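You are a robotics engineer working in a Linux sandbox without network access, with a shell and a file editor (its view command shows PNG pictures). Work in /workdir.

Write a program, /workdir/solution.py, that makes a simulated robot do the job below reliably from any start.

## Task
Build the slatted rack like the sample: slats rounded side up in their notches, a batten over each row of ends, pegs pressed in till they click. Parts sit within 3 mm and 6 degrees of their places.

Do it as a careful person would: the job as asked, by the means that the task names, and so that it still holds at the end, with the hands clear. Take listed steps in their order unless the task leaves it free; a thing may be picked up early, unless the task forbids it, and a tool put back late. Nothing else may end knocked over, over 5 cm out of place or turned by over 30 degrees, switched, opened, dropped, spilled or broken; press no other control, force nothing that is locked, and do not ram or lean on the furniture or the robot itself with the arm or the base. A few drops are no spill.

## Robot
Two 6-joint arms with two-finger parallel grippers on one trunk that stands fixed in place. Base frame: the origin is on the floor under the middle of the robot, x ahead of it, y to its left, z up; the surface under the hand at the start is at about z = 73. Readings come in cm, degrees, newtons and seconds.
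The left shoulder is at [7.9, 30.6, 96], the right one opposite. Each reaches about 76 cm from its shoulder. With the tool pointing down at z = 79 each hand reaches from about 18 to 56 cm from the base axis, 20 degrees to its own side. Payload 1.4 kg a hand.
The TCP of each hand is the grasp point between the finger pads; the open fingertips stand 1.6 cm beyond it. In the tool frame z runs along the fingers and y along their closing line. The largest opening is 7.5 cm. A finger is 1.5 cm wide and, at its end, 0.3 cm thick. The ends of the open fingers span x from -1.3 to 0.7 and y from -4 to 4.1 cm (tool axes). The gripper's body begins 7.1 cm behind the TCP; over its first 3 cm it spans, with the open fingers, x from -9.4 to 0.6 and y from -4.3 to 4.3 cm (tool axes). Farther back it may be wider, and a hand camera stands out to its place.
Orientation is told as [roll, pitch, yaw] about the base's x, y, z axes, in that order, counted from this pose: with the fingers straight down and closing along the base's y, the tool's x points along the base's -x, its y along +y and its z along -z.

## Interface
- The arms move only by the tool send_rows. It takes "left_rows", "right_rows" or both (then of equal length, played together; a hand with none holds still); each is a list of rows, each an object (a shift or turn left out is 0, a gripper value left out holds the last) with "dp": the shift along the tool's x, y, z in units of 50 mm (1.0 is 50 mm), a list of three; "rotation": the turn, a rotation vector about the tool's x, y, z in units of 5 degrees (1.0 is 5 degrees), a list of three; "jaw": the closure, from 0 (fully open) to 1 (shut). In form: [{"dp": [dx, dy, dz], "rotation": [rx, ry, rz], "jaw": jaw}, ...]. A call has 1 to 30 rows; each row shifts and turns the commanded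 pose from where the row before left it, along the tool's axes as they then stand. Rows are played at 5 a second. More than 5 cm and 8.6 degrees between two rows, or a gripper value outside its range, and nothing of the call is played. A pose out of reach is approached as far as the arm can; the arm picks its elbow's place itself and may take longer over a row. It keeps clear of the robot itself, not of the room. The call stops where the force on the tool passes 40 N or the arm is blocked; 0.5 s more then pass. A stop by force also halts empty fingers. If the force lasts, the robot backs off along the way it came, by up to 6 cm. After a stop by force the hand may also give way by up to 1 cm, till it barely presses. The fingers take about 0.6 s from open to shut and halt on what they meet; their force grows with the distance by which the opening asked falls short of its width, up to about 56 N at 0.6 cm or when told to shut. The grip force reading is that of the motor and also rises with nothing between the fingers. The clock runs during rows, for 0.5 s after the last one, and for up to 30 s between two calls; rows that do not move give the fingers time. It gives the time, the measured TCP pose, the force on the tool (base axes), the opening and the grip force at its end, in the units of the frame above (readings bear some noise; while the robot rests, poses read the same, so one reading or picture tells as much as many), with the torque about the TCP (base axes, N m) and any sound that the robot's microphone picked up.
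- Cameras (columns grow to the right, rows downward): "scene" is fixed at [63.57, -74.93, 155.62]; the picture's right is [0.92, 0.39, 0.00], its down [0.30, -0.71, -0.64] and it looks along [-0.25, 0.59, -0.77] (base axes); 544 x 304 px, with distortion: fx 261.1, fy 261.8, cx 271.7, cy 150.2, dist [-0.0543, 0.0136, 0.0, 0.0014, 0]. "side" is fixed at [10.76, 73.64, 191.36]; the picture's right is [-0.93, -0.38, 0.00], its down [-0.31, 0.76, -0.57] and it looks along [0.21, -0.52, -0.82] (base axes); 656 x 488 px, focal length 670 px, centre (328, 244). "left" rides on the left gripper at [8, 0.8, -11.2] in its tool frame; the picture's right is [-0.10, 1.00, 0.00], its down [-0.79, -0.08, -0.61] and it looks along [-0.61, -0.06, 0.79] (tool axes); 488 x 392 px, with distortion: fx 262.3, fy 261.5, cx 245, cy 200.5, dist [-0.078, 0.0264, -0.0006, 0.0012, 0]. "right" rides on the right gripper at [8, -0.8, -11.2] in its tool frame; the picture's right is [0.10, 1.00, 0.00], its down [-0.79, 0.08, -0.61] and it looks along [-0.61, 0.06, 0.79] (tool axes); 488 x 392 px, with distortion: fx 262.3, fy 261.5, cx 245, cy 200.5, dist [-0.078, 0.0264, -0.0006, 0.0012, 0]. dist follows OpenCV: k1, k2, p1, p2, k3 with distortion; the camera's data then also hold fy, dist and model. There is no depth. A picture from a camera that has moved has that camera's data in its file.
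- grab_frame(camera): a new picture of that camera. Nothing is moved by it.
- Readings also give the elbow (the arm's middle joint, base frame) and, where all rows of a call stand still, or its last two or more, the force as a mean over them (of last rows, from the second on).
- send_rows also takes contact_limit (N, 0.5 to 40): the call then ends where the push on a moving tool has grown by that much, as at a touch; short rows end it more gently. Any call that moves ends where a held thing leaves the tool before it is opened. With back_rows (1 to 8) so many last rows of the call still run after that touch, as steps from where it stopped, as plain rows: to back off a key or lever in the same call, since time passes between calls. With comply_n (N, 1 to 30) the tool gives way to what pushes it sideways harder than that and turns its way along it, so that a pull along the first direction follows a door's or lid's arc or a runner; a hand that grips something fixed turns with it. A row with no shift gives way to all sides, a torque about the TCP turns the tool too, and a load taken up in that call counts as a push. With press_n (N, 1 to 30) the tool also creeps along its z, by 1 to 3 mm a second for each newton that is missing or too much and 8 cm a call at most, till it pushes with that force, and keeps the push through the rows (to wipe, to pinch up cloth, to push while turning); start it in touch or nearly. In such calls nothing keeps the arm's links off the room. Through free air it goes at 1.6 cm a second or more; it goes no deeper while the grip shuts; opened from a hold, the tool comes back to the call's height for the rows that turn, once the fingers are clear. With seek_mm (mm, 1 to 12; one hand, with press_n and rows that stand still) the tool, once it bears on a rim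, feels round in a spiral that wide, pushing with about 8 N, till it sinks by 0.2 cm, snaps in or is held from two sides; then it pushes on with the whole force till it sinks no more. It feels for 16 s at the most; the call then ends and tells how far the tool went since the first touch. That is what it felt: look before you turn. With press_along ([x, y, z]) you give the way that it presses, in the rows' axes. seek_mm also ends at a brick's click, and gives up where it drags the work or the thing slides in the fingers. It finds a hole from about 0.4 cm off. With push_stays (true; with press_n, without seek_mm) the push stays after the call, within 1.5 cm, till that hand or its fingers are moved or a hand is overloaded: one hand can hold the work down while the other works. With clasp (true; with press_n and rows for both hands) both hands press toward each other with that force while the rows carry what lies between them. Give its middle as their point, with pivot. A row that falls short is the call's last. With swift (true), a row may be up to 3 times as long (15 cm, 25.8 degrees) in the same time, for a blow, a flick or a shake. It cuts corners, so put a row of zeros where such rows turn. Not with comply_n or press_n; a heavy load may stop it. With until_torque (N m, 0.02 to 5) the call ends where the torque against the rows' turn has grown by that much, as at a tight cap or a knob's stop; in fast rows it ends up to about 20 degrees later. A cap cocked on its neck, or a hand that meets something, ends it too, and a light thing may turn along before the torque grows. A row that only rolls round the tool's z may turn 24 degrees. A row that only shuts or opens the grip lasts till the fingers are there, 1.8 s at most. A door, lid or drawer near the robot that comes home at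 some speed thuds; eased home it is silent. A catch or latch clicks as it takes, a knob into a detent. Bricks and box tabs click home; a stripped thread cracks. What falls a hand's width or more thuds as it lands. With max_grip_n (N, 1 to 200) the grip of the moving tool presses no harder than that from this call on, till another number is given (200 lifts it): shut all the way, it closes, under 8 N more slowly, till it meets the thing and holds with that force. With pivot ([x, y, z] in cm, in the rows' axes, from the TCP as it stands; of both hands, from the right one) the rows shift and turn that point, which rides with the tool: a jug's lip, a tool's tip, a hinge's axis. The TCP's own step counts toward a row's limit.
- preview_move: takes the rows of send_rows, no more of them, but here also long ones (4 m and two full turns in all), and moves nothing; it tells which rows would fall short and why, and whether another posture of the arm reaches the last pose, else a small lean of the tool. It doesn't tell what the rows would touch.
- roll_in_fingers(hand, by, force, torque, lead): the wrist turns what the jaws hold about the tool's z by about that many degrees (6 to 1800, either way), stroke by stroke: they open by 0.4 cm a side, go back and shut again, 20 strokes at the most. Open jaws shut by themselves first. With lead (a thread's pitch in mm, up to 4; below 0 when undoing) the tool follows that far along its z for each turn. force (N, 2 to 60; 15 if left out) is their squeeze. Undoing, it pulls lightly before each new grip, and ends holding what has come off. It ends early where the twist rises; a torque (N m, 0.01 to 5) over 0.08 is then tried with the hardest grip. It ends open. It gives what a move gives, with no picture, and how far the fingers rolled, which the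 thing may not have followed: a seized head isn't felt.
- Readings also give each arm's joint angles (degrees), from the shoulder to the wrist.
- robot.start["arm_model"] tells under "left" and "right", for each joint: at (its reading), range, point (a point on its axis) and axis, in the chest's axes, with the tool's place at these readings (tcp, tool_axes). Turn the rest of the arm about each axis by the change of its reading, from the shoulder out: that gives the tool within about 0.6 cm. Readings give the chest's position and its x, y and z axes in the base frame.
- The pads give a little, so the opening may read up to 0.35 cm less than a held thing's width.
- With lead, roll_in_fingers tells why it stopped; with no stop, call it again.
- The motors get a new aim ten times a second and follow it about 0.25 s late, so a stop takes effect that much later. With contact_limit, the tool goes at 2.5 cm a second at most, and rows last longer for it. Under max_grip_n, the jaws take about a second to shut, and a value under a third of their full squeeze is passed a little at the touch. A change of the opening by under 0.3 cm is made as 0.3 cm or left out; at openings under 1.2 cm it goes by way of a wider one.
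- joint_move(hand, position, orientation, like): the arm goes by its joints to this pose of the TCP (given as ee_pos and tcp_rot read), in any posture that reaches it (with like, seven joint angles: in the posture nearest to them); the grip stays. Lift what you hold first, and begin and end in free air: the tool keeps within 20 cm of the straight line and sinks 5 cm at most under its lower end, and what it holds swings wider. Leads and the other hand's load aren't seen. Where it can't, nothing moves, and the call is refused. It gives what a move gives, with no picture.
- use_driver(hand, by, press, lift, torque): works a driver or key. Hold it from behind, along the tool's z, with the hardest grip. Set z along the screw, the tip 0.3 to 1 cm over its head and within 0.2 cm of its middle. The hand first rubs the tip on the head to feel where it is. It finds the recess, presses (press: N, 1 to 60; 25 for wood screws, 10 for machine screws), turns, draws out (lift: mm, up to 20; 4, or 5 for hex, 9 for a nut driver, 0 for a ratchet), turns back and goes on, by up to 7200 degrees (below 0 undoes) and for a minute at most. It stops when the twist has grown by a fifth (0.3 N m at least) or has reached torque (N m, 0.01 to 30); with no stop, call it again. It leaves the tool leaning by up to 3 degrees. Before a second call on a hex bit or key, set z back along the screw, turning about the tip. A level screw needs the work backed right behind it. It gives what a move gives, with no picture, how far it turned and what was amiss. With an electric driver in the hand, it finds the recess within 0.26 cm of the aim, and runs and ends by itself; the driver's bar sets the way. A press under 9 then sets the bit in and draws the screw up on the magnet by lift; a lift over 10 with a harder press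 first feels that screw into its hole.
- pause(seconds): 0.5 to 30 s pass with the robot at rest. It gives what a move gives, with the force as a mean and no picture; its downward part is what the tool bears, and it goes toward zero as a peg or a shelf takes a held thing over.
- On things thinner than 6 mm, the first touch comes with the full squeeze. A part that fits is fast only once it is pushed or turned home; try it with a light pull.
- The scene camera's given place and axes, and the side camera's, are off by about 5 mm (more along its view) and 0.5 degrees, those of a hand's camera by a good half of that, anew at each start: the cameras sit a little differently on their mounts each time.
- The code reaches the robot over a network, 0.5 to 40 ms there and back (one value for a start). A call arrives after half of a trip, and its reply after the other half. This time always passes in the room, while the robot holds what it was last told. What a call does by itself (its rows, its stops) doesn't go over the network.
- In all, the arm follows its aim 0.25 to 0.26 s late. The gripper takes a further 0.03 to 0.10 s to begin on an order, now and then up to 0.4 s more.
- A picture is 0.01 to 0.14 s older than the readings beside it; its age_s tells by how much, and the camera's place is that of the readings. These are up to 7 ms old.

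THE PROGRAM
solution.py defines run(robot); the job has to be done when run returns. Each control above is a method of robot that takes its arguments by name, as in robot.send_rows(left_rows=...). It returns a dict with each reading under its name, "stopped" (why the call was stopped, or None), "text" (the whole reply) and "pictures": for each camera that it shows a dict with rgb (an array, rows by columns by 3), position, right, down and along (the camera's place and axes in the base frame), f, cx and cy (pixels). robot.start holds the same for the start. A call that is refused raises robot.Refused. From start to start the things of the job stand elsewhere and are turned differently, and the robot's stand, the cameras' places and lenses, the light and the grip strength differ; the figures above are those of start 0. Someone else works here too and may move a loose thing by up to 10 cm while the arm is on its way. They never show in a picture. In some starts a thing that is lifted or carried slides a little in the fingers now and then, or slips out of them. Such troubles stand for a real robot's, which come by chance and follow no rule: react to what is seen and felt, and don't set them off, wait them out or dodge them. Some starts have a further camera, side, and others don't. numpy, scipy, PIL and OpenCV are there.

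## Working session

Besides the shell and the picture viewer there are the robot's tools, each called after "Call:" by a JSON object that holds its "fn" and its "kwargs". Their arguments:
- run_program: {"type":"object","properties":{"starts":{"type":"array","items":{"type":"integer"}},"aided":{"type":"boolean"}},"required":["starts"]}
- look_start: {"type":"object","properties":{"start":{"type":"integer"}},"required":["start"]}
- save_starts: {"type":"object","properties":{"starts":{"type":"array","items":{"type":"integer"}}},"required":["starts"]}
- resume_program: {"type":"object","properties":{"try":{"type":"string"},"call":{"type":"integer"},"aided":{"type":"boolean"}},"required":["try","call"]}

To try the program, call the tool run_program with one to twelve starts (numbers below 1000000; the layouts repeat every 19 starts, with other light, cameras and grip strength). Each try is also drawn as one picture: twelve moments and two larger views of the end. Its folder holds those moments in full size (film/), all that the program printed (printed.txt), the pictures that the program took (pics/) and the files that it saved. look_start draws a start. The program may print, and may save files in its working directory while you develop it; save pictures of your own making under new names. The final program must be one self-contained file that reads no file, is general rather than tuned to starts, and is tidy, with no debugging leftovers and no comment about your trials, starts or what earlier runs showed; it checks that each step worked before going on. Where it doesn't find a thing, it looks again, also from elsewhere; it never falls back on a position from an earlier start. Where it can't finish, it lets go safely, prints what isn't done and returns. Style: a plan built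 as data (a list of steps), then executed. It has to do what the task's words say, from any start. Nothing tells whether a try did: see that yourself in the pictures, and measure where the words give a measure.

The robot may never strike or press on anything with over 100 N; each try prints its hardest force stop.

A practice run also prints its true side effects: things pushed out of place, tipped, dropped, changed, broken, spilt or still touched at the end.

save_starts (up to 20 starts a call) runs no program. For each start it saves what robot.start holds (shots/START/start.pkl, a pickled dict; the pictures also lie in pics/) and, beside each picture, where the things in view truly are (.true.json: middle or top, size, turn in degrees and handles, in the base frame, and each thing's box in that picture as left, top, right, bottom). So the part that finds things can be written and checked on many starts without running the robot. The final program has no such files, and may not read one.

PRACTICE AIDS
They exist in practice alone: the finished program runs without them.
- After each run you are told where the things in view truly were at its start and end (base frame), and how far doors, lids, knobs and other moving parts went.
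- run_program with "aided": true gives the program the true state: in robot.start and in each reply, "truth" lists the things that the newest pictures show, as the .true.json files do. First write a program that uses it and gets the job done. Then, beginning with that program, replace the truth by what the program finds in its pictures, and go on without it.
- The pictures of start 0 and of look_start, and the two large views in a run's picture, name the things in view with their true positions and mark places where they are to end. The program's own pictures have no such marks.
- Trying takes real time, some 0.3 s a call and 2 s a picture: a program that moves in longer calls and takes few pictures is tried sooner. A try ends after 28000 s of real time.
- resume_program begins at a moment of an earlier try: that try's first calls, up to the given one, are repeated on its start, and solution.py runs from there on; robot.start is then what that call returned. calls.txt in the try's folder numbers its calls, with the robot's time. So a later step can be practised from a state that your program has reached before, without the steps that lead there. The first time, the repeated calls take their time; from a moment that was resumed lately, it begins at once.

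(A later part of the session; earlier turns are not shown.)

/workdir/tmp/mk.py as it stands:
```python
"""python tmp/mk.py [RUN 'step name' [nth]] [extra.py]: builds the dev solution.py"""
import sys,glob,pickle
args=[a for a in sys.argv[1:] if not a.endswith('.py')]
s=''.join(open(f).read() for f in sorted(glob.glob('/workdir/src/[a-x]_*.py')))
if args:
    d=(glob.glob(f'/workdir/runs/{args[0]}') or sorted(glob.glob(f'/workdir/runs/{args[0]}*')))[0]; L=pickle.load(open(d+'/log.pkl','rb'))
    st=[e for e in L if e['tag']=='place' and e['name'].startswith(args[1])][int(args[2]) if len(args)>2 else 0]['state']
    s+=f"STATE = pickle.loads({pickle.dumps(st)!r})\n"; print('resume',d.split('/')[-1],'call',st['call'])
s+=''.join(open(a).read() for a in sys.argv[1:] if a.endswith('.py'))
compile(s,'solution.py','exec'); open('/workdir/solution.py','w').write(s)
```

```bash
cd /workdir && sed -n 521,970p src/f_steps.py
```

```text
    if not see_load(bench, arm, sight):
        raise Setback(f"the {arm.load.kind} is not to be seen in the fingers")
    return inverse(bench.frame.pose) @ sight.tool @ arm.load.pose


def holding_at(bench, arm, where):
    """The tool's pose when its load is at a pose in the frame's axes."""
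    return bench.frame.pose @ where @ inverse(arm.load.pose)


def steer(bench, arm, where, points, tolerance):
    """Brings these points of the load to where they belong, by eye."""
    for _ in range(3):
        now = watch(bench, arm)
        note("steer", miss=apply(now, points) - apply(where, points))
        if within(tolerance, now, where, points):
            return
        held = apply(arm.load.pose, points)
        arm.settle(holding_at(bench, arm, where), held, 0.8 * np.array(tolerance))


# ---------------------------------------------------------------- the slats

SLAT_ENDS, NOTCH_DEPTH = box((-SLAT_HALF, SLAT_HALF), [0], [0]), FRAME_TOP - NOTCH_FLOOR


def seat_slat(bench, place):
    """Dips the near end into its notch, draws it against the wall and lowers the far end."""
    seats = [(0, above(place.pose, 0.4) @ turn("z", flip)) for flip in (0, 180)]
    arm, seat = fetch(bench, place.kind, seats)

    def slat(ahead, near, far):
        slope = turn("y", np.degrees((near - far) / (2 * SLAT_HALF)))
        return shift(ahead, 0, (near + far) / 2) @ place.pose @ slope @ pose(seat[:3, :3])

    start = slat(0.4, NOTCH_DEPTH + 0.4, NOTCH_DEPTH + 1.5)
    travel(bench, arm, holding_at(bench, arm, above(start, 1.5)))
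    for _ in range(5):
        steer(bench, arm, start, SLAT_ENDS, (0.35, 0.15, 0.3))
        way = (slat(0.4, 0.5, NOTCH_DEPTH + 0.4), slat(-0.5, 0.5, NOTCH_DEPTH + 0.4),
               slat(-0.5, 0.35, 0), slat(0, 0.15, 0.1))
        arm.move([holding_at(bench, arm, where) for where in way], touching=True)
        miss = apply(watch(bench, arm), SLAT_ENDS) - apply(slat(0, 0, 0), SLAT_ENDS)
        note("peck", miss=miss)
        if miss[:, 2].max() < NOTCH_DEPTH - 0.4:
            break
        arm.move([holding_at(bench, arm, where) for where in (way[0], start)], touching=True)
    else:
        raise Setback("the slat does not go into its notches")
    open_up(arm, 0.5)
    lift_off(arm)
    sight = arm.look()
    see_frame(bench, sight)
    bench.built[place] = place.pose
    if not see_built(bench, [sight], place, *SLAT_CHECK, least=0.5):
        del bench.built[place]
        raise Setback(f"the {place.name} does not lie in its notches")


# ---------------------------------------------------------------- the battens

BATTEN_HOLES, DECK = box((-HOLE_Y, HOLE_Y), [0], [0]), FRAME_TOP + BATTEN_TOP
FINGERTIP = Shape(finger_solids(0, FINGER[:2]), (1, 1, 1), gap=0.1)
VANTAGES = [((-7, 0, 16), -15, 3), ((-9, 3, 16), -20, 8), ((-12, 8, 15), -25, 15),
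            ((-16, 10, 13), -25, 25)]
PUSH_Y = 11.6                    # between the two outermost slats


def batten_holes(bench, place):
    """Where the right and the left hole of a batten are, in the frame's axes."""
    holes = apply(bench.built[place], BATTEN_HOLES)
    return holes[holes[:, 1].argsort()]


def move_holes(bench, place, holes):
    """Notes that a batten has been moved so that its holes are about here."""
    along = holes[1] - holes[0]
    yaw = np.degrees(np.arctan2(along[1], along[0]))
    bench.built[place] = shift(*holes.mean(0)[:2], FRAME_TOP) @ turn("z", yaw)


def survey_batten(bench, arm, place, slip):
    """Notes how a batten lies, from where the camera has the whole frame in view."""
    bench.level_frame()
    room, vantages = Room(bench), [bench.frame.pose @ sided(arm, *where) for where in VANTAGES]
    costs = [rank + strain(arm, room, tool, 0) for rank, tool in enumerate(vantages)]
    travel(bench, arm, vantages[np.argmin(costs)])
    sight = arm.look()
    for doubt, reach in ((slip, 20 if slip > 0.3 else 7), (0.1, 3)):
        see_frame(bench, sight, place)
        if not see_built(bench, [sight], place, (doubt, doubt, 0.02, 0.1, 0.05, 3 * doubt), reach):
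            raise Setback(f"the {place.name} is not where it was")
    note("batten", miss=batten_holes(bench, place) - apply(place.pose, BATTEN_HOLES))


def touching_pose(point, way, yaw, lean):
    """The tool's pose when its fingertips, going this way at a point, meet a batten."""
    tool = hand_pose((0, 0, 0), yaw, lean)
    tips = apply(tool, FINGERTIP.corners[FINGERTIP.corners[:, 2] > 1])
    tip = tips[tips @ way > (tips @ way).max() - 0.2].mean(0)
    points = apply(tool, FINGERTIP.points) - tip
    overhang = (points[points[:, 2] < DECK - point[2]] @ way).max()
    return shift(*point - tip - overhang * way) @ tool


def next_push(bench, place):
    """The point, direction and length of the push that a batten needs most, in the frame's axes."""
    holes = batten_holes(bench, place) + (0, 0, BATTEN_TOP / 2)
    lack = apply(place.pose, BATTEN_HOLES) - holes
    along = (holes[1] - holes[0]) / (2 * HOLE_Y)
    end = abs(lack[:, 0]).argmax()
    if abs(lack[end, 0]) < min(0.5, abs(lack[0, 1])):
        way = along * np.sign(lack[0, 1])
        return holes.mean(0) - BATTEN_HALF * way, way, abs(lack[0, 1])
    way = np.array([along[1], -along[0], 0]) * np.sign(lack[end, 0])
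    side = holes[end] - way * WIDTH["batten"] / 2
    point = side + along * (np.sign(side[1]) * PUSH_Y - side[1]) / along[1]
    length = min(abs(lack[end, 0]), abs(lack[1 - end, 0]) + 2.5)
    return point, np.array([np.sign(way[0]), 0, 0]), length * (HOLE_Y + PUSH_Y) / (2 * HOLE_Y)


def shove(bench, part, point, way, length, opening=0, carried=()):
    """Pushes a part on or at the frame with the fingers; gives the arm and how far it got."""
    def stroke(yaw, lean):
        touch = touching_pose(point, way, yaw, lean)
        return [bench.frame.pose @ shift(*way * distance) @ touch for distance in (-0.7, length)]

    def cost(arm, yaw, lean):
        strains = (strain(arm, room, tool, opening) for room, tool in zip(rooms, stroke(yaw, lean)))
        return sum(strains) + (abs(yaw) * (1 + opening) + lean) / 20 + 5 * (lean < 0)

    rooms, rise = (Room(bench, [part]), Room(bench, [part, *carried])), DECK + 2 - point[2]
    free = [arm for arm in bench.arms if not arm.load]
    best = cheapest((cost(*way), *way) for way in
                    itertools.product(free, range(-75, 76, 15), (-8, 8, 20, 30, 40, 50)))
    if not best:
        raise Setback(f"the {part.kind} cannot be pushed")
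    _, arm, yaw, lean = best
    note("push", side=arm.side, cost=best[0], yaw=yaw, lean=lean, point=point, way=way, length=length)
    travel(bench, arm, above(stroke(yaw, lean)[0], rise), opening)
    see_frame(bench, arm.look())
    start, end = stroke(yaw, lean)
    if carried:
        arm.settle(above(start, 1.5), TIPS[:1], 0.2)
    arm.settle(start, TIPS[:1], 0.15)
    shares = np.linspace(0, 1 - 0.05 / (length + 0.7), 2 + int(length / 3))[1:]
    arm.move([blend(start, end, share) for share in shares], touching=length > 1)
    lack = apply(end - arm.tool, TIPS[0]) @ bench.frame.pose[:3, :3] @ way
    back = blend(end, start, (0.7 + max(lack, 0)) / (length + 0.7))
    arm.move([back, above(back, rise)], 0.3, touching=bool(carried))
    return arm, length - lack


def push_clear(bench, thing):
    """Pushes a long part that lies against the frame along itself, so that an end stands out."""
    def merit(sign):
        moved = Thing(thing.kind, thing.pose @ shift(sign * STROKE))
        points = apply(moved.pose, moved.shape.points[::4])
        space = min(room.solid_gap(points), room.clutter_gap(points), 3 - bench.overstep(points), 2)
        return 10 * space + norm(moved.centre - bench.frame.centre)

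    room, where = Room(bench, [thing, bench.frame]), inverse(bench.frame.pose) @ thing.pose
    sign = max((1, -1), key=merit)
    end = apply(where, (-sign * thing.shape.corners[:, 0].max(), 0, 0.4))
    shove(bench, thing, end, sign * where[:3, 0], STROKE)
    raise Setback(f"a {thing.kind} lay against the frame")


def push_batten(bench, place):
    point, way, length = next_push(bench, place)
    arm, length = shove(bench, place, point, way, length)
    holes = batten_holes(bench, place)
    levered = (holes[:, 1] * point[1] > 0) * 2 * HOLE_Y / (HOLE_Y + PUSH_Y)
    shares = np.ones(2) if abs(way[1]) > 0.5 else levered
    move_holes(bench, place, holes + shares[:, None] * length * way)
    survey_batten(bench, arm, place, 0.5)


def is_over_holes(bench, place, tolerance=1.2):
    """Whether a batten lies so near its place that a peg's tip can draw it there."""
    if place not in bench.built:
        return False
    return abs(batten_holes(bench, place) - apply(place.pose, BATTEN_HOLES)).max() < tolerance


def align_batten(bench, place):
    for pushes in range(20):
        if is_over_holes(bench, place, 0.35 if pushes < 10 else 0.6):
            return
        push_batten(bench, place)
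    raise Setback(f"the {place.name} does not come over its holes")


def lay_batten(bench, place):
    """Lays a batten across the frame as near to its place as the hand reaches; pushes it home."""
    arm = bench.arms[0]
    if place not in bench.built:
        shorts = np.arange(0, 13, 1.5) if place.pose[0, 3] > 0 else [0]
        seats = [(short / 2, shift(-short, 0, 0.1) @ place.pose @ turn("z", flip))
                 for short in shorts for flip in (0, 180)]
        arm, seat = fetch(bench, "batten", seats)
        travel(bench, arm, holding_at(bench, arm, above(seat, 3.5)))
        steer(bench, arm, above(seat, 2), BATTEN_HOLES, (0.6, 0.6, 1))
        steer(bench, arm, above(seat, 0.4), BATTEN_HOLES, (0.2, 0.2, 0.4))
        arm.move([holding_at(bench, arm, above(seat, -0.2))], touching=True)
        if not within((1.3, 2, 2), watch(bench, arm), seat, BATTEN_HOLES):
            raise Setback("the batten is caught beside its place")
        bench.built[place] = above(seat, -0.1)
        open_up(arm)
        lift_off(arm)
    survey_batten(bench, arm, place, 0.4)
    align_batten(bench, place)


# ---------------------------------------------------------------- the pegs

PEG_POINT = np.array([(PEG_TIP, 0, 0)])
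HOME = PEG_TIP - PEG_HEAD                       # the depth of a peg's tip once it has clicked
GENTLE, FIRM, GIVE = (2, 5, 9), (12, 15, 18, 21, 24, 27, 30, 33), 0.033         # N, N, cm per N
FEELING = [(0, 0), (0.22, 0), (-0.22, 0), (0, 0.2), (0, -0.2), (0.44, 0), (-0.44, 0), (0, 0),
           (0.22, 0.22), (-0.22, -0.22), (0.22, -0.22), (-0.22, 0.22)]          # ahead, aside
PECKS = 0, 0.25, -0.25, 0, 0.5, -0.5, 0.75
HEAD_GRIPS = [Grip(WIDTH["peg"], 0, yaw, lean, -0.4, abs(lean - 10) / 5 + abs(yaw) / 60)
              for yaw in range(-45, 46, 15) for lean in (4, 10, 16, 22, 28, 35)]


def tip_of(bench, arm):
    """Where the tip of a held peg is, in the frame's axes."""
    return apply(inverse(bench.frame.pose) @ arm.tool @ arm.load.pose, PEG_POINT)[0]


def bear_down(bench, arm, force):
    """Pushes a held peg down; gives how far its tip then is below the top of the battens."""
    arm.push(apply(arm.load.pose, PEG_POINT)[0], force)
    note("tip", force=force, at=np.r_[abs(tip_of(bench, arm)[:2]) - (HOLE_X, HOLE_Y), tip_of(bench, arm)[2] - DECK])
    return DECK - tip_of(bench, arm)[2] - GIVE * force


def sinks_in(bench, arm):
    """Whether a held peg enters the frame under a gentle push, which is then eased off."""
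    first, *_, pushed, eased = [bear_down(bench, arm, force) for force in (*GENTLE, 0)]
    if pushed < BATTEN_TOP / 2:
        raise Setback("the peg has left the batten's hole")
    return max(pushed, eased) > np.clip(first, BATTEN_TOP - 0.2, BATTEN_TOP + 0.2) + 0.3


def comes_free(arm, lift):
    """Lifts a held peg a little; tells whether the frame did not hold on to it."""
    arm.move([above(arm.tool, lift)], touching=True)
    note("pull", lift=lift, force=arm.reply[f"{arm.side}_ft_force"])
    return arm.upthrust > -3.5


def leave_peg(bench, arm):
    """Lets go of a peg that stands in the frame, and notes how deep it is."""
    tip = tip_of(bench, arm)
    place = min(PEG_PLACES, key=lambda place: norm(place.pose[:2, 3] - tip[:2]))
    bench.built[place] = above(place.pose, 0 if arm.clicked else max(0.2, tip[2] - DECK + HOME))
    bench.clicked |= {place} if arm.clicked else set()
    open_up(arm)


def drive_home(bench, arm):
    """Pushes a peg that has entered the frame harder and harder till it clicks, and leaves it."""
    most = arm.strength(arm.q, apply(arm.load.pose, PEG_POINT)[0])
    for force in np.minimum(FIRM, most):
        bear_down(bench, arm, force)
        if arm.clicked or force == most:
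            break
    for share in (0.5, 0):
        bear_down(bench, arm, share * force)
    note("home", q3=np.degrees(arm.q[2]), clicked=arm.clicked, most=most, force=force)
    leave_peg(bench, arm)
    lift_off(arm)


def peg_at(seat, spot, depth):
    """The pose of a peg, turned like its seat, with its tip this far below the battens' top."""
    return pose(seat[:3, :3], (*spot, DECK + PEG_TIP - depth))


def hand_axes(arm, seat):
    """The directions ahead of and aside from a hand that holds a peg at a seat."""
    ahead = np.cross((seat @ inverse(arm.load.pose))[:3, 1], (0, 0, 1))[:2]
    return np.array([ahead, (-ahead[1], ahead[0])]) / norm(ahead)


def dip(bench, arm, where, depth):
    """Brings a held peg exactly to a pose, and lowers it from there."""
    tool = holding_at(bench, arm, where)
    arm.move([tool], touching=True)
    arm.settle(tool, apply(arm.load.pose, PEG_POINT), (0.12, 0.12, 0.3))
    arm.move([above(tool, -depth)], touching=True)


def enter_batten(bench, arm, place, seat):
    """Pecks at the batten till a held peg's tip is in its hole; gives by how much it aimed off."""
    (batten,), end = place.rests_on, int(place.pose[1, 3] > 0)
    for error in np.outer(PECKS, hand_axes(arm, seat)[0]):
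        aim = batten_holes(bench, batten)[end, :2] + error
        travel(bench, arm, holding_at(bench, arm, peg_at(seat, aim, -2.5)))
        steer(bench, arm, peg_at(seat, aim, -0.6), PEG_POINT, (0.15, 0.15, 0.25))
        dip(bench, arm, peg_at(seat, aim, -0.6), 1.05)
        note("dip", at=tip_of(bench, arm) - (*aim, DECK), error=error)
        if bear_down(bench, arm, 3) > 0.4:
            holes = batten_holes(bench, batten)
            holes[end, :2] = place.pose[:2, 3]
            move_holes(bench, batten, holes)
            return error
        arm.move([above(arm.tool, 1), above(arm.tool, 2.5)], touching=True)
        survey_batten(bench, arm, batten, 0.5)
        if not is_over_holes(bench, batten):
            align_batten(bench, batten)
    raise Setback("the peg does not go into the batten's hole")


def enter_frame(bench, arm, seat, spot):
    """Feels about a spot for the frame's hole, with a held peg's tip in the batten."""
    for offset in FEELING @ hand_axes(arm, seat):
        dip(bench, arm, peg_at(seat, spot + offset, 0.7), 0.7)
        if sinks_in(bench, arm) or not comes_free(arm, 0.45):
            return
    if comes_free(arm, 1):
        lift_off(arm)
        raise Setback("the peg does not go into the frame's hole")


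def peg_seats(place):
    """The poses of a peg at its place, with costs that favour a view toward the frame's middle."""
    seats = [above(place.pose, 0.25) @ turn("x", angle) for angle in range(0, 360, 15)]
    outward = place.pose[:2, 3] / norm(place.pose[:2, 3])
    return [(2.5 * (1 - seat[:2, 2] @ outward), seat) for seat in seats]


def set_peg(bench, place):
    """Stands a peg through the batten into the frame, and pushes it in as far as the hand can."""
    survey_batten(bench, bench.arms[int(place.pose[1, 3] > 0)], place.rests_on[0], 0.4)
    if not is_over_holes(bench, place.rests_on[0]):
        return
    arm, seat = fetch(bench, "peg", peg_seats(place))
    arm.clicked = False
    error = enter_batten(bench, arm, place, seat)
    enter_frame(bench, arm, seat, place.pose[:2, 3] + 0.7 * error)
    drive_home(bench, arm)


def see_peg(bench, arm, place):
    """Looks at a peg in its hole; gives how far its head stands off the batten."""
    sight = arm.look()
    see_frame(bench, sight)
    see_built(bench, [sight], place, *CHECKS["peg"])
    note("peg", miss=bench.built[place][:3, 3] - place.pose[:3, 3])
    return bench.built[place][2, 3] - place.pose[2, 3]


def press_peg(bench, place):
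    """Takes a peg that has not clicked by its head from above, where a hand pushes hardest."""
    def head():
        return Thing("peg", bench.frame.pose @ shift(*bench.built[place][:3, 3]))

    ways = [(grip.cost, arm, grip) for arm in bench.arms for grip in HEAD_GRIPS]
    way = cheapest(takes(Room(bench, [place]), head(), ways))
    if not way:
        raise Setback(f"the {place.name} is out of reach")
    _, arm, grip = way
    note("press", side=arm.side, cost=way[0], yaw=grip.yaw, lean=grip.lean)
    arm.tried.append(grip.tool(head()))
    travel(bench, arm, above(grip.tool(head()), 3), grip.opening)
    see_peg(bench, arm, place)
    arm.move([above(grip.tool(head()), 1.2)], 0.3)
    arm.settle(grip.tool(head()), TIPS[:1], 0.15)
    arm.clicked = False
    load = Thing("peg", inverse(arm.tool) @ bench.frame.pose @ bench.built[place])
    if not shuts_on(arm, load, grip.width):
        del bench.built[place]
        raise Setback(f"the {place.name} is not in its hole")
    arm.load.pose = inverse(arm.tool) @ bench.frame.pose @ bench.built[place]
    if max(bear_down(bench, arm, force) for force in GENTLE) < BATTEN_TOP + 0.3:
        bear_down(bench, arm, 0)
        enter_frame(bench, arm, bench.built[place], place.pose[:2, 3])
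    drive_home(bench, arm)
    if place not in bench.clicked and see_peg(bench, arm, place) > 0.25:
        raise Setback(f"the {place.name} did not click")
    bench.clicked.add(place)


# ---------------------------------------------------------------- the frame

EASY_REACH, LEEWAY, STROKE = 47.0, 3.0, 9.0      # of a hand; of the frame's place; of a slide
DRAG_GIVE = 2.0
FRONT_EDGE = box([-FRAME_HALF[0]], np.linspace(-FRAME_HALF[1], FRAME_HALF[1], 30), [1])


def wanted_draw(bench, without=()):
    """How much nearer the pegs that have yet to click should be, as far as there is room."""
    heads = [apply(bench.frame.pose, p.pose[:3, 3]) for p in PEG_PLACES if p not in bench.clicked]
    reaches = [min(norm((head - arm.chain.points[0])[:2]) for arm in bench.arms) for head in heads]
    room, draw = Room(bench, [bench.frame, *bench.built, *without]), 0
    while draw < min(max(reaches, default=0) - EASY_REACH, STROKE - drawn_by(bench)):
        edge = apply(bench.frame.pose @ shift(-draw), FRONT_EDGE)
        if min(room.solid_gap(edge) - 0.5, room.clutter_gap(edge)) < 1.5:
            break
        draw += 0.5
    return draw


def slide_rack(bench, distance):
    """Slides the rack away from the robot, or toward it, by the middle of the pinned near batten.

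    To draw it, the fingers straddle the middle slat. They aim further by what the arm gives way.
    """
    place, before = BATTEN_PLACES[1], drawn_by(bench)
    way = np.sign(distance) * (inverse(bench.frame.pose) @ bench.site)[:3, 0]
    point = np.array([-HOLE_X - np.sign(distance) * 1.4, 0, NOTCH_FLOOR + 0.2])
    opening = (WIDTH["green slat"] + 1.2) * (distance < 0)
    arm, length = shove(bench, place, point, way, abs(distance) + DRAG_GIVE, opening,
                        [bench.frame, *bench.built])
    bench.frame.pose = bench.frame.pose @ shift(*way * length)
    survey_batten(bench, arm, place, 0.3)
    if abs(drawn_by(bench) - before) < 1:
        raise Setback("the rack does not slide")


def drawn_by(bench):
    """How much nearer to the robot than at first the frame stands."""
    return -apply(inverse(bench.site), bench.frame.centre)[0]


def lay_out_peg(bench, place):
    """Sees to it that a peg will lie handy for a far place's arm once the rack is drawn near."""
    end = int(place.pose[1, 3] > 0)
    wanted = [(grip.cost, bench.arms[end], grip) for grip in GRIPS["peg"][:2]]
    outermost = loose_parts(bench, "peg")[::1 - 2 * end][:1]
    make_handy(bench, outermost, wanted, wanted_draw(bench, bench.loose))
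    bench.laid_out.add(place)


def draw_rack_near(bench, _):
    slide_rack(bench, -wanted_draw(bench))


def push_rack_back(bench, _):
    slide_rack(bench, min(drawn_by(bench) - 0.7, STROKE))
```

```bash
cd /workdir && cat src/x_dev.py | head -70 && python tmp/mk.py 048_start50 "lay_batten near batten" 2
```

```text
import pickle, time, traceback
LOG, SHOTS = [], [0]
def note(tag, **kw):
    LOG.append(dict(tag=tag, shot=SHOTS[0], **kw))
def dump():
    pickle.dump(LOG, open('log.pkl', 'wb'))
_look, _fit, _send, _reach = Arm.look, fit, Arm.send, Arm.reach
def look(self):
    s = _look(self); SHOTS[0] += 1; s.number = SHOTS[0]
    note('look', real=time.time(), side=self.side, q=s.q, drive=s.drive, opening=s.opening, truth=self.reply.get('truth'))
    return s
def fit(views, thing, others, doubt, reach, riders=()):
    v = views[0]; seen = _fit(views, thing, others, doubt, reach, riders)
    note('fit', number=v.number, side=v.arm.side, view=v.pose, mount=v.arm.errors.mount(), opening=v.opening, kind=thing.kind, guess=thing.pose, pose=seen.pose,
         score=seen.score, certainty=seen.certainty, others=[(o.kind, o.pose) for o in others], doubt=doubt, reach=reach, riders=[(o.kind, o.pose) for o in riders])
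    return seen
def send(self, rows, **options):
    try: _send(self, rows, **options)
    finally:
        r = self.reply; text = [l for l in r['text'].split('\n') if not l.startswith(('left_', 'right_', 'chest', 'clock', 'stops so far'))]
        note('send', side=self.side, rows=len(rows), clock=r['clock'], q=self.q, aim=self.aim, tool=self.tool, opening=self.opening, force=r[self.side + '_ft_force'], text=text, truth=r.get('truth'))
def reach(self, goals, pace, opening=None, touching=False):
    q0 = self.q; _reach(self, goals, pace, opening, touching)
    note('reach', side=self.side, q0=q0, goal=goals[-1], q=self.q, drive=self.drive, lead=self.lead.copy(), pace=pace, touching=touching, miss=self.tool[:3, 3] - self.errors.tool(goals[-1])[:3, 3])
Arm.look, Arm.send, Arm.reach = look, send, reach
CALLS, STATE = [0], None
class Counting:
    def __init__(self, robot): self.robot, self.start, self.Refused = robot, robot.start, robot.Refused
    def __getattr__(self, name):
        def call(**kw):
            CALLS[0] += 1; return getattr(self.robot, name)(**kw)
        return call
def state_of(b):
    return dict(call=CALLS[0], arms=[(a.errors.values, a.lead.copy(), a.drive) for a in b.arms], frame=b.frame.pose, built={p.name: w for p, w in b.built.items()}, loose=[(t.kind, t.pose) for t in b.loose], table=b.table, outline=b.outline, clicked=[p.name for p in b.clicked], site=b.site)
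_Bench, _stock, _run, _print = Bench, take_stock, run, print
def Bench(robot):
    b = _Bench(robot)
    if STATE:
        named = {p.name: p for p in PLACES}
        for a, (values, lead, drive) in zip(b.arms, STATE['arms']): a.errors.values, a.lead, a.drive = values, lead, drive
        b.frame, b.built = Thing('frame', STATE['frame']), {named[n]: w for n, w in STATE['built'].items()}
        b.clicked = {named[n] for n in STATE.get('clicked', [])}
        b.loose, b.table, b.outline = [Thing(*t) for t in STATE['loose']], STATE['table'], STATE['outline']
        b.site = STATE.get('site', STATE['frame'])
    return b
def take_stock(bench):
    _stock(bench)
    note('stock', table=bench.table, clutter=bench.clutter, things=[(t.kind, t.pose, t.score, t.astray) for t in bench.things()], errors=[a.errors.values for a in bench.arms])
    _print(f'[stock {SHOTS[0]}: {len(bench.loose)}+{len(bench.built)}]', end=' ')
def logged(step):
    def call(bench, *what):
        note('place', name=step.__name__ + ' ' + what[0].name, state=state_of(bench)); step(bench, *what); pass
    call.__name__ = step.__name__; return call
for _name in {step[0].__name__ for step in PLAN}: globals()[_name] = logged(globals()[_name])
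PLAN = [(globals()[step.__name__], *what) for step, *what in PLAN]
def print(*a):
    note('setback', why=' '.join(map(str, a))); _print('|', SHOTS[0], *[str(x).replace('Setback:', '').replace('the ', '')[-200:].split('; commanded')[0].split('hand): ')[-1][:50] for x in a], end='| ')
def run(robot):
    note('start', start=robot.start); CALLS[0] = STATE['call'] if STATE else 0
    try: _run(Counting(robot))
    except Exception: _print(traceback.format_exc()[-900:])
    finally: dump()
resume 048_start50 call 533
```

Call:
{"fn": "resume_program", "kwargs": {"try": "048_start50", "call": 533}}

```text
start 50: the program ran to its end; ended at 1670 s after 419 calls; force stops 0; side effects: none; picture: runs/049_start50/film.png
truly, at the start (base frame, cm): notched rack frame middle [56.5, 0.0, 74.5], turned -90.0 degrees; wide green slat middle [61.5, 28.2, 73.6], turned 84.0 degrees; narrow pale slat middle [72.1, 43.7, 73.6], turned 58.0 degrees; narrow pale slat middle [43.0, 34.5, 73.6], turned -176.0 degrees; narrow pale slat middle [58.4, 34.3, 73.6], turned -99.0 degrees; wide green slat middle [61.3, -34.4, 73.6], turned 77.0 degrees; narrow pale slat middle [59.8, 21.0, 73.6], turned -97.0 degrees; narrow pale slat middle [57.5, -20.2, 73.6], turned -91.0 degrees; narrow pale slat middle [57.2, -28.8, 73.6], turned -90.0 degrees; wide green slat middle [44.2, -36.6, 73.6], turned 0.0 degrees; dark batten middle [36.9, 25.0, 73.5], turned 88.0 degrees; dark batten middle [41.8, 0.0, 73.5], turned -90.0 degrees; wooden peg middle [55.5, -44.6, 73.9], turned -96.0 degrees; wooden peg middle [34.3, -21.0, 73.9], turned 14.0 degrees; wooden peg middle [49.1, -36.9, 73.7], turned -104.0 degrees; wooden peg middle [34.9, -12.3, 73.7], turned -102.0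 degrees
truly, at the end (base frame, cm): notched rack frame middle [55.2, 0.0, 74.5], turned -96.0 degrees; wide green slat middle [56.6, 13.3, 75.4], turned 84.0 degrees; narrow pale slat middle [56.3, 9.9, 75.4], turned 84.0 degrees; narrow pale slat middle [56.0, 6.6, 75.4], turned -96.0 degrees; narrow pale slat middle [55.6, 3.3, 75.4], turned -96.0 degrees; wide green slat middle [55.3, -0.1, 75.4], turned 84.0 degrees; narrow pale slat middle [54.9, -3.4, 75.4], turned -96.0 degrees; narrow pale slat middle [54.5, -6.7, 75.4], turned -96.0 degrees; narrow pale slat middle [54.1, -10.0, 75.4], turned -96.0 degrees; wide green slat middle [53.8, -13.3, 75.4], turned 84.0 degrees; dark batten middle [46.7, 0.9, 76.6], turned 84.0 degrees; dark batten middle [63.7, -0.9, 76.6], turned -96.0 degrees; wooden peg middle [44.9, -15.3, 76.3], turned -55.0 degrees; wooden peg middle [65.5, 15.3, 76.4], turned 113.0 degrees; wooden peg middle [62.0, -17.1, 76.3], turned -66.0 degrees; wooden peg middle [48.4, 17.1, 76.3], turned -155.0 degrees
[stock 10: 5+10] [stock 77: 0+15] | 77 The rack is built.|
```

View /workdir/runs/049_start50/film.png

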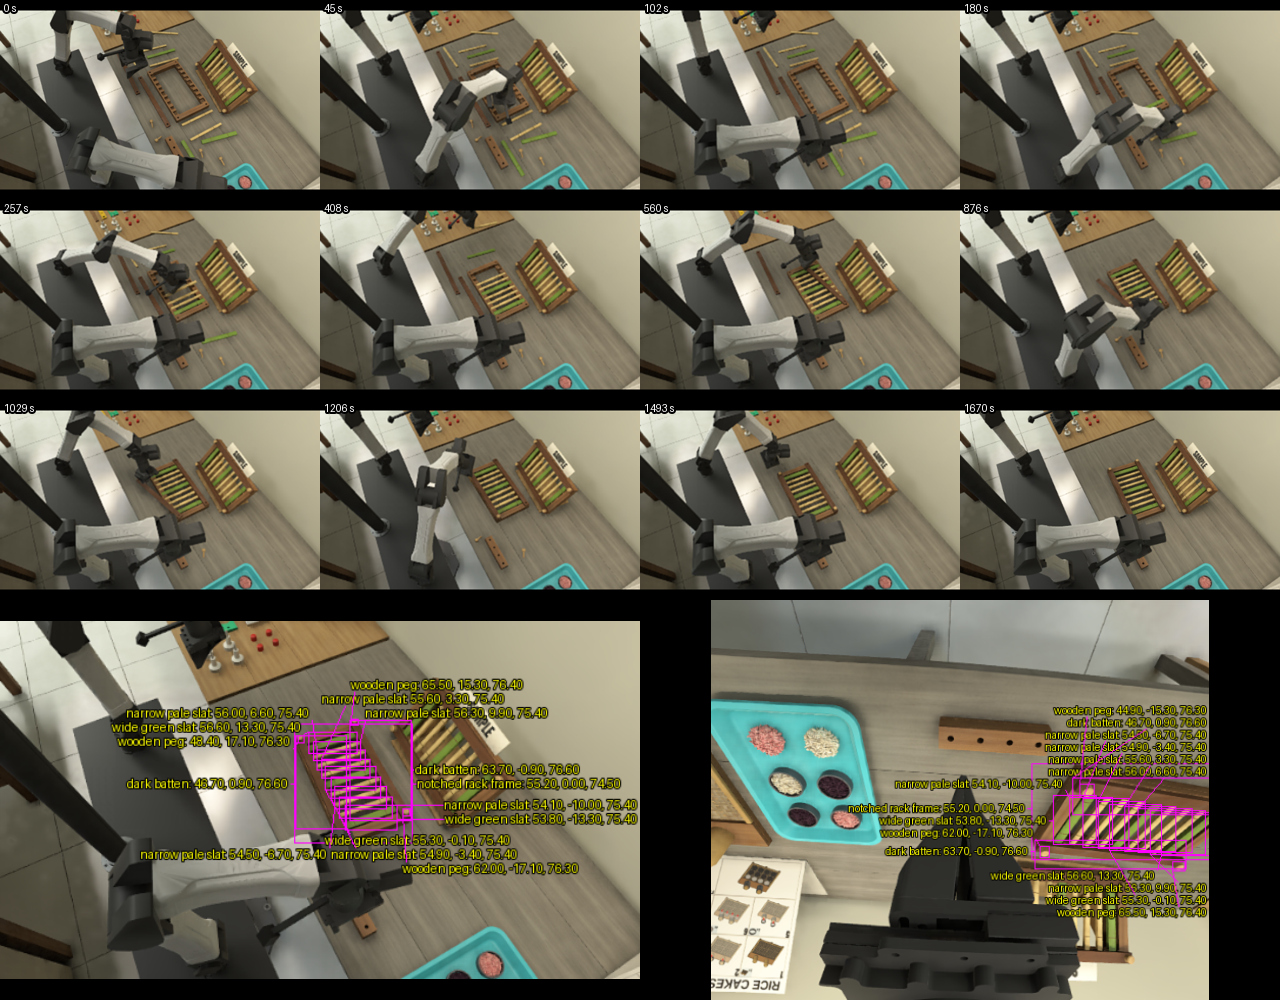

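```bash
cd /workdir && python tmp/mk.py 048_start59 "lay_batten near batten" 2
```

```text
resume 048_start59 call 431
```

```bash
cd /workdir && python tmp/mk.py
```

```text
(no output)
```

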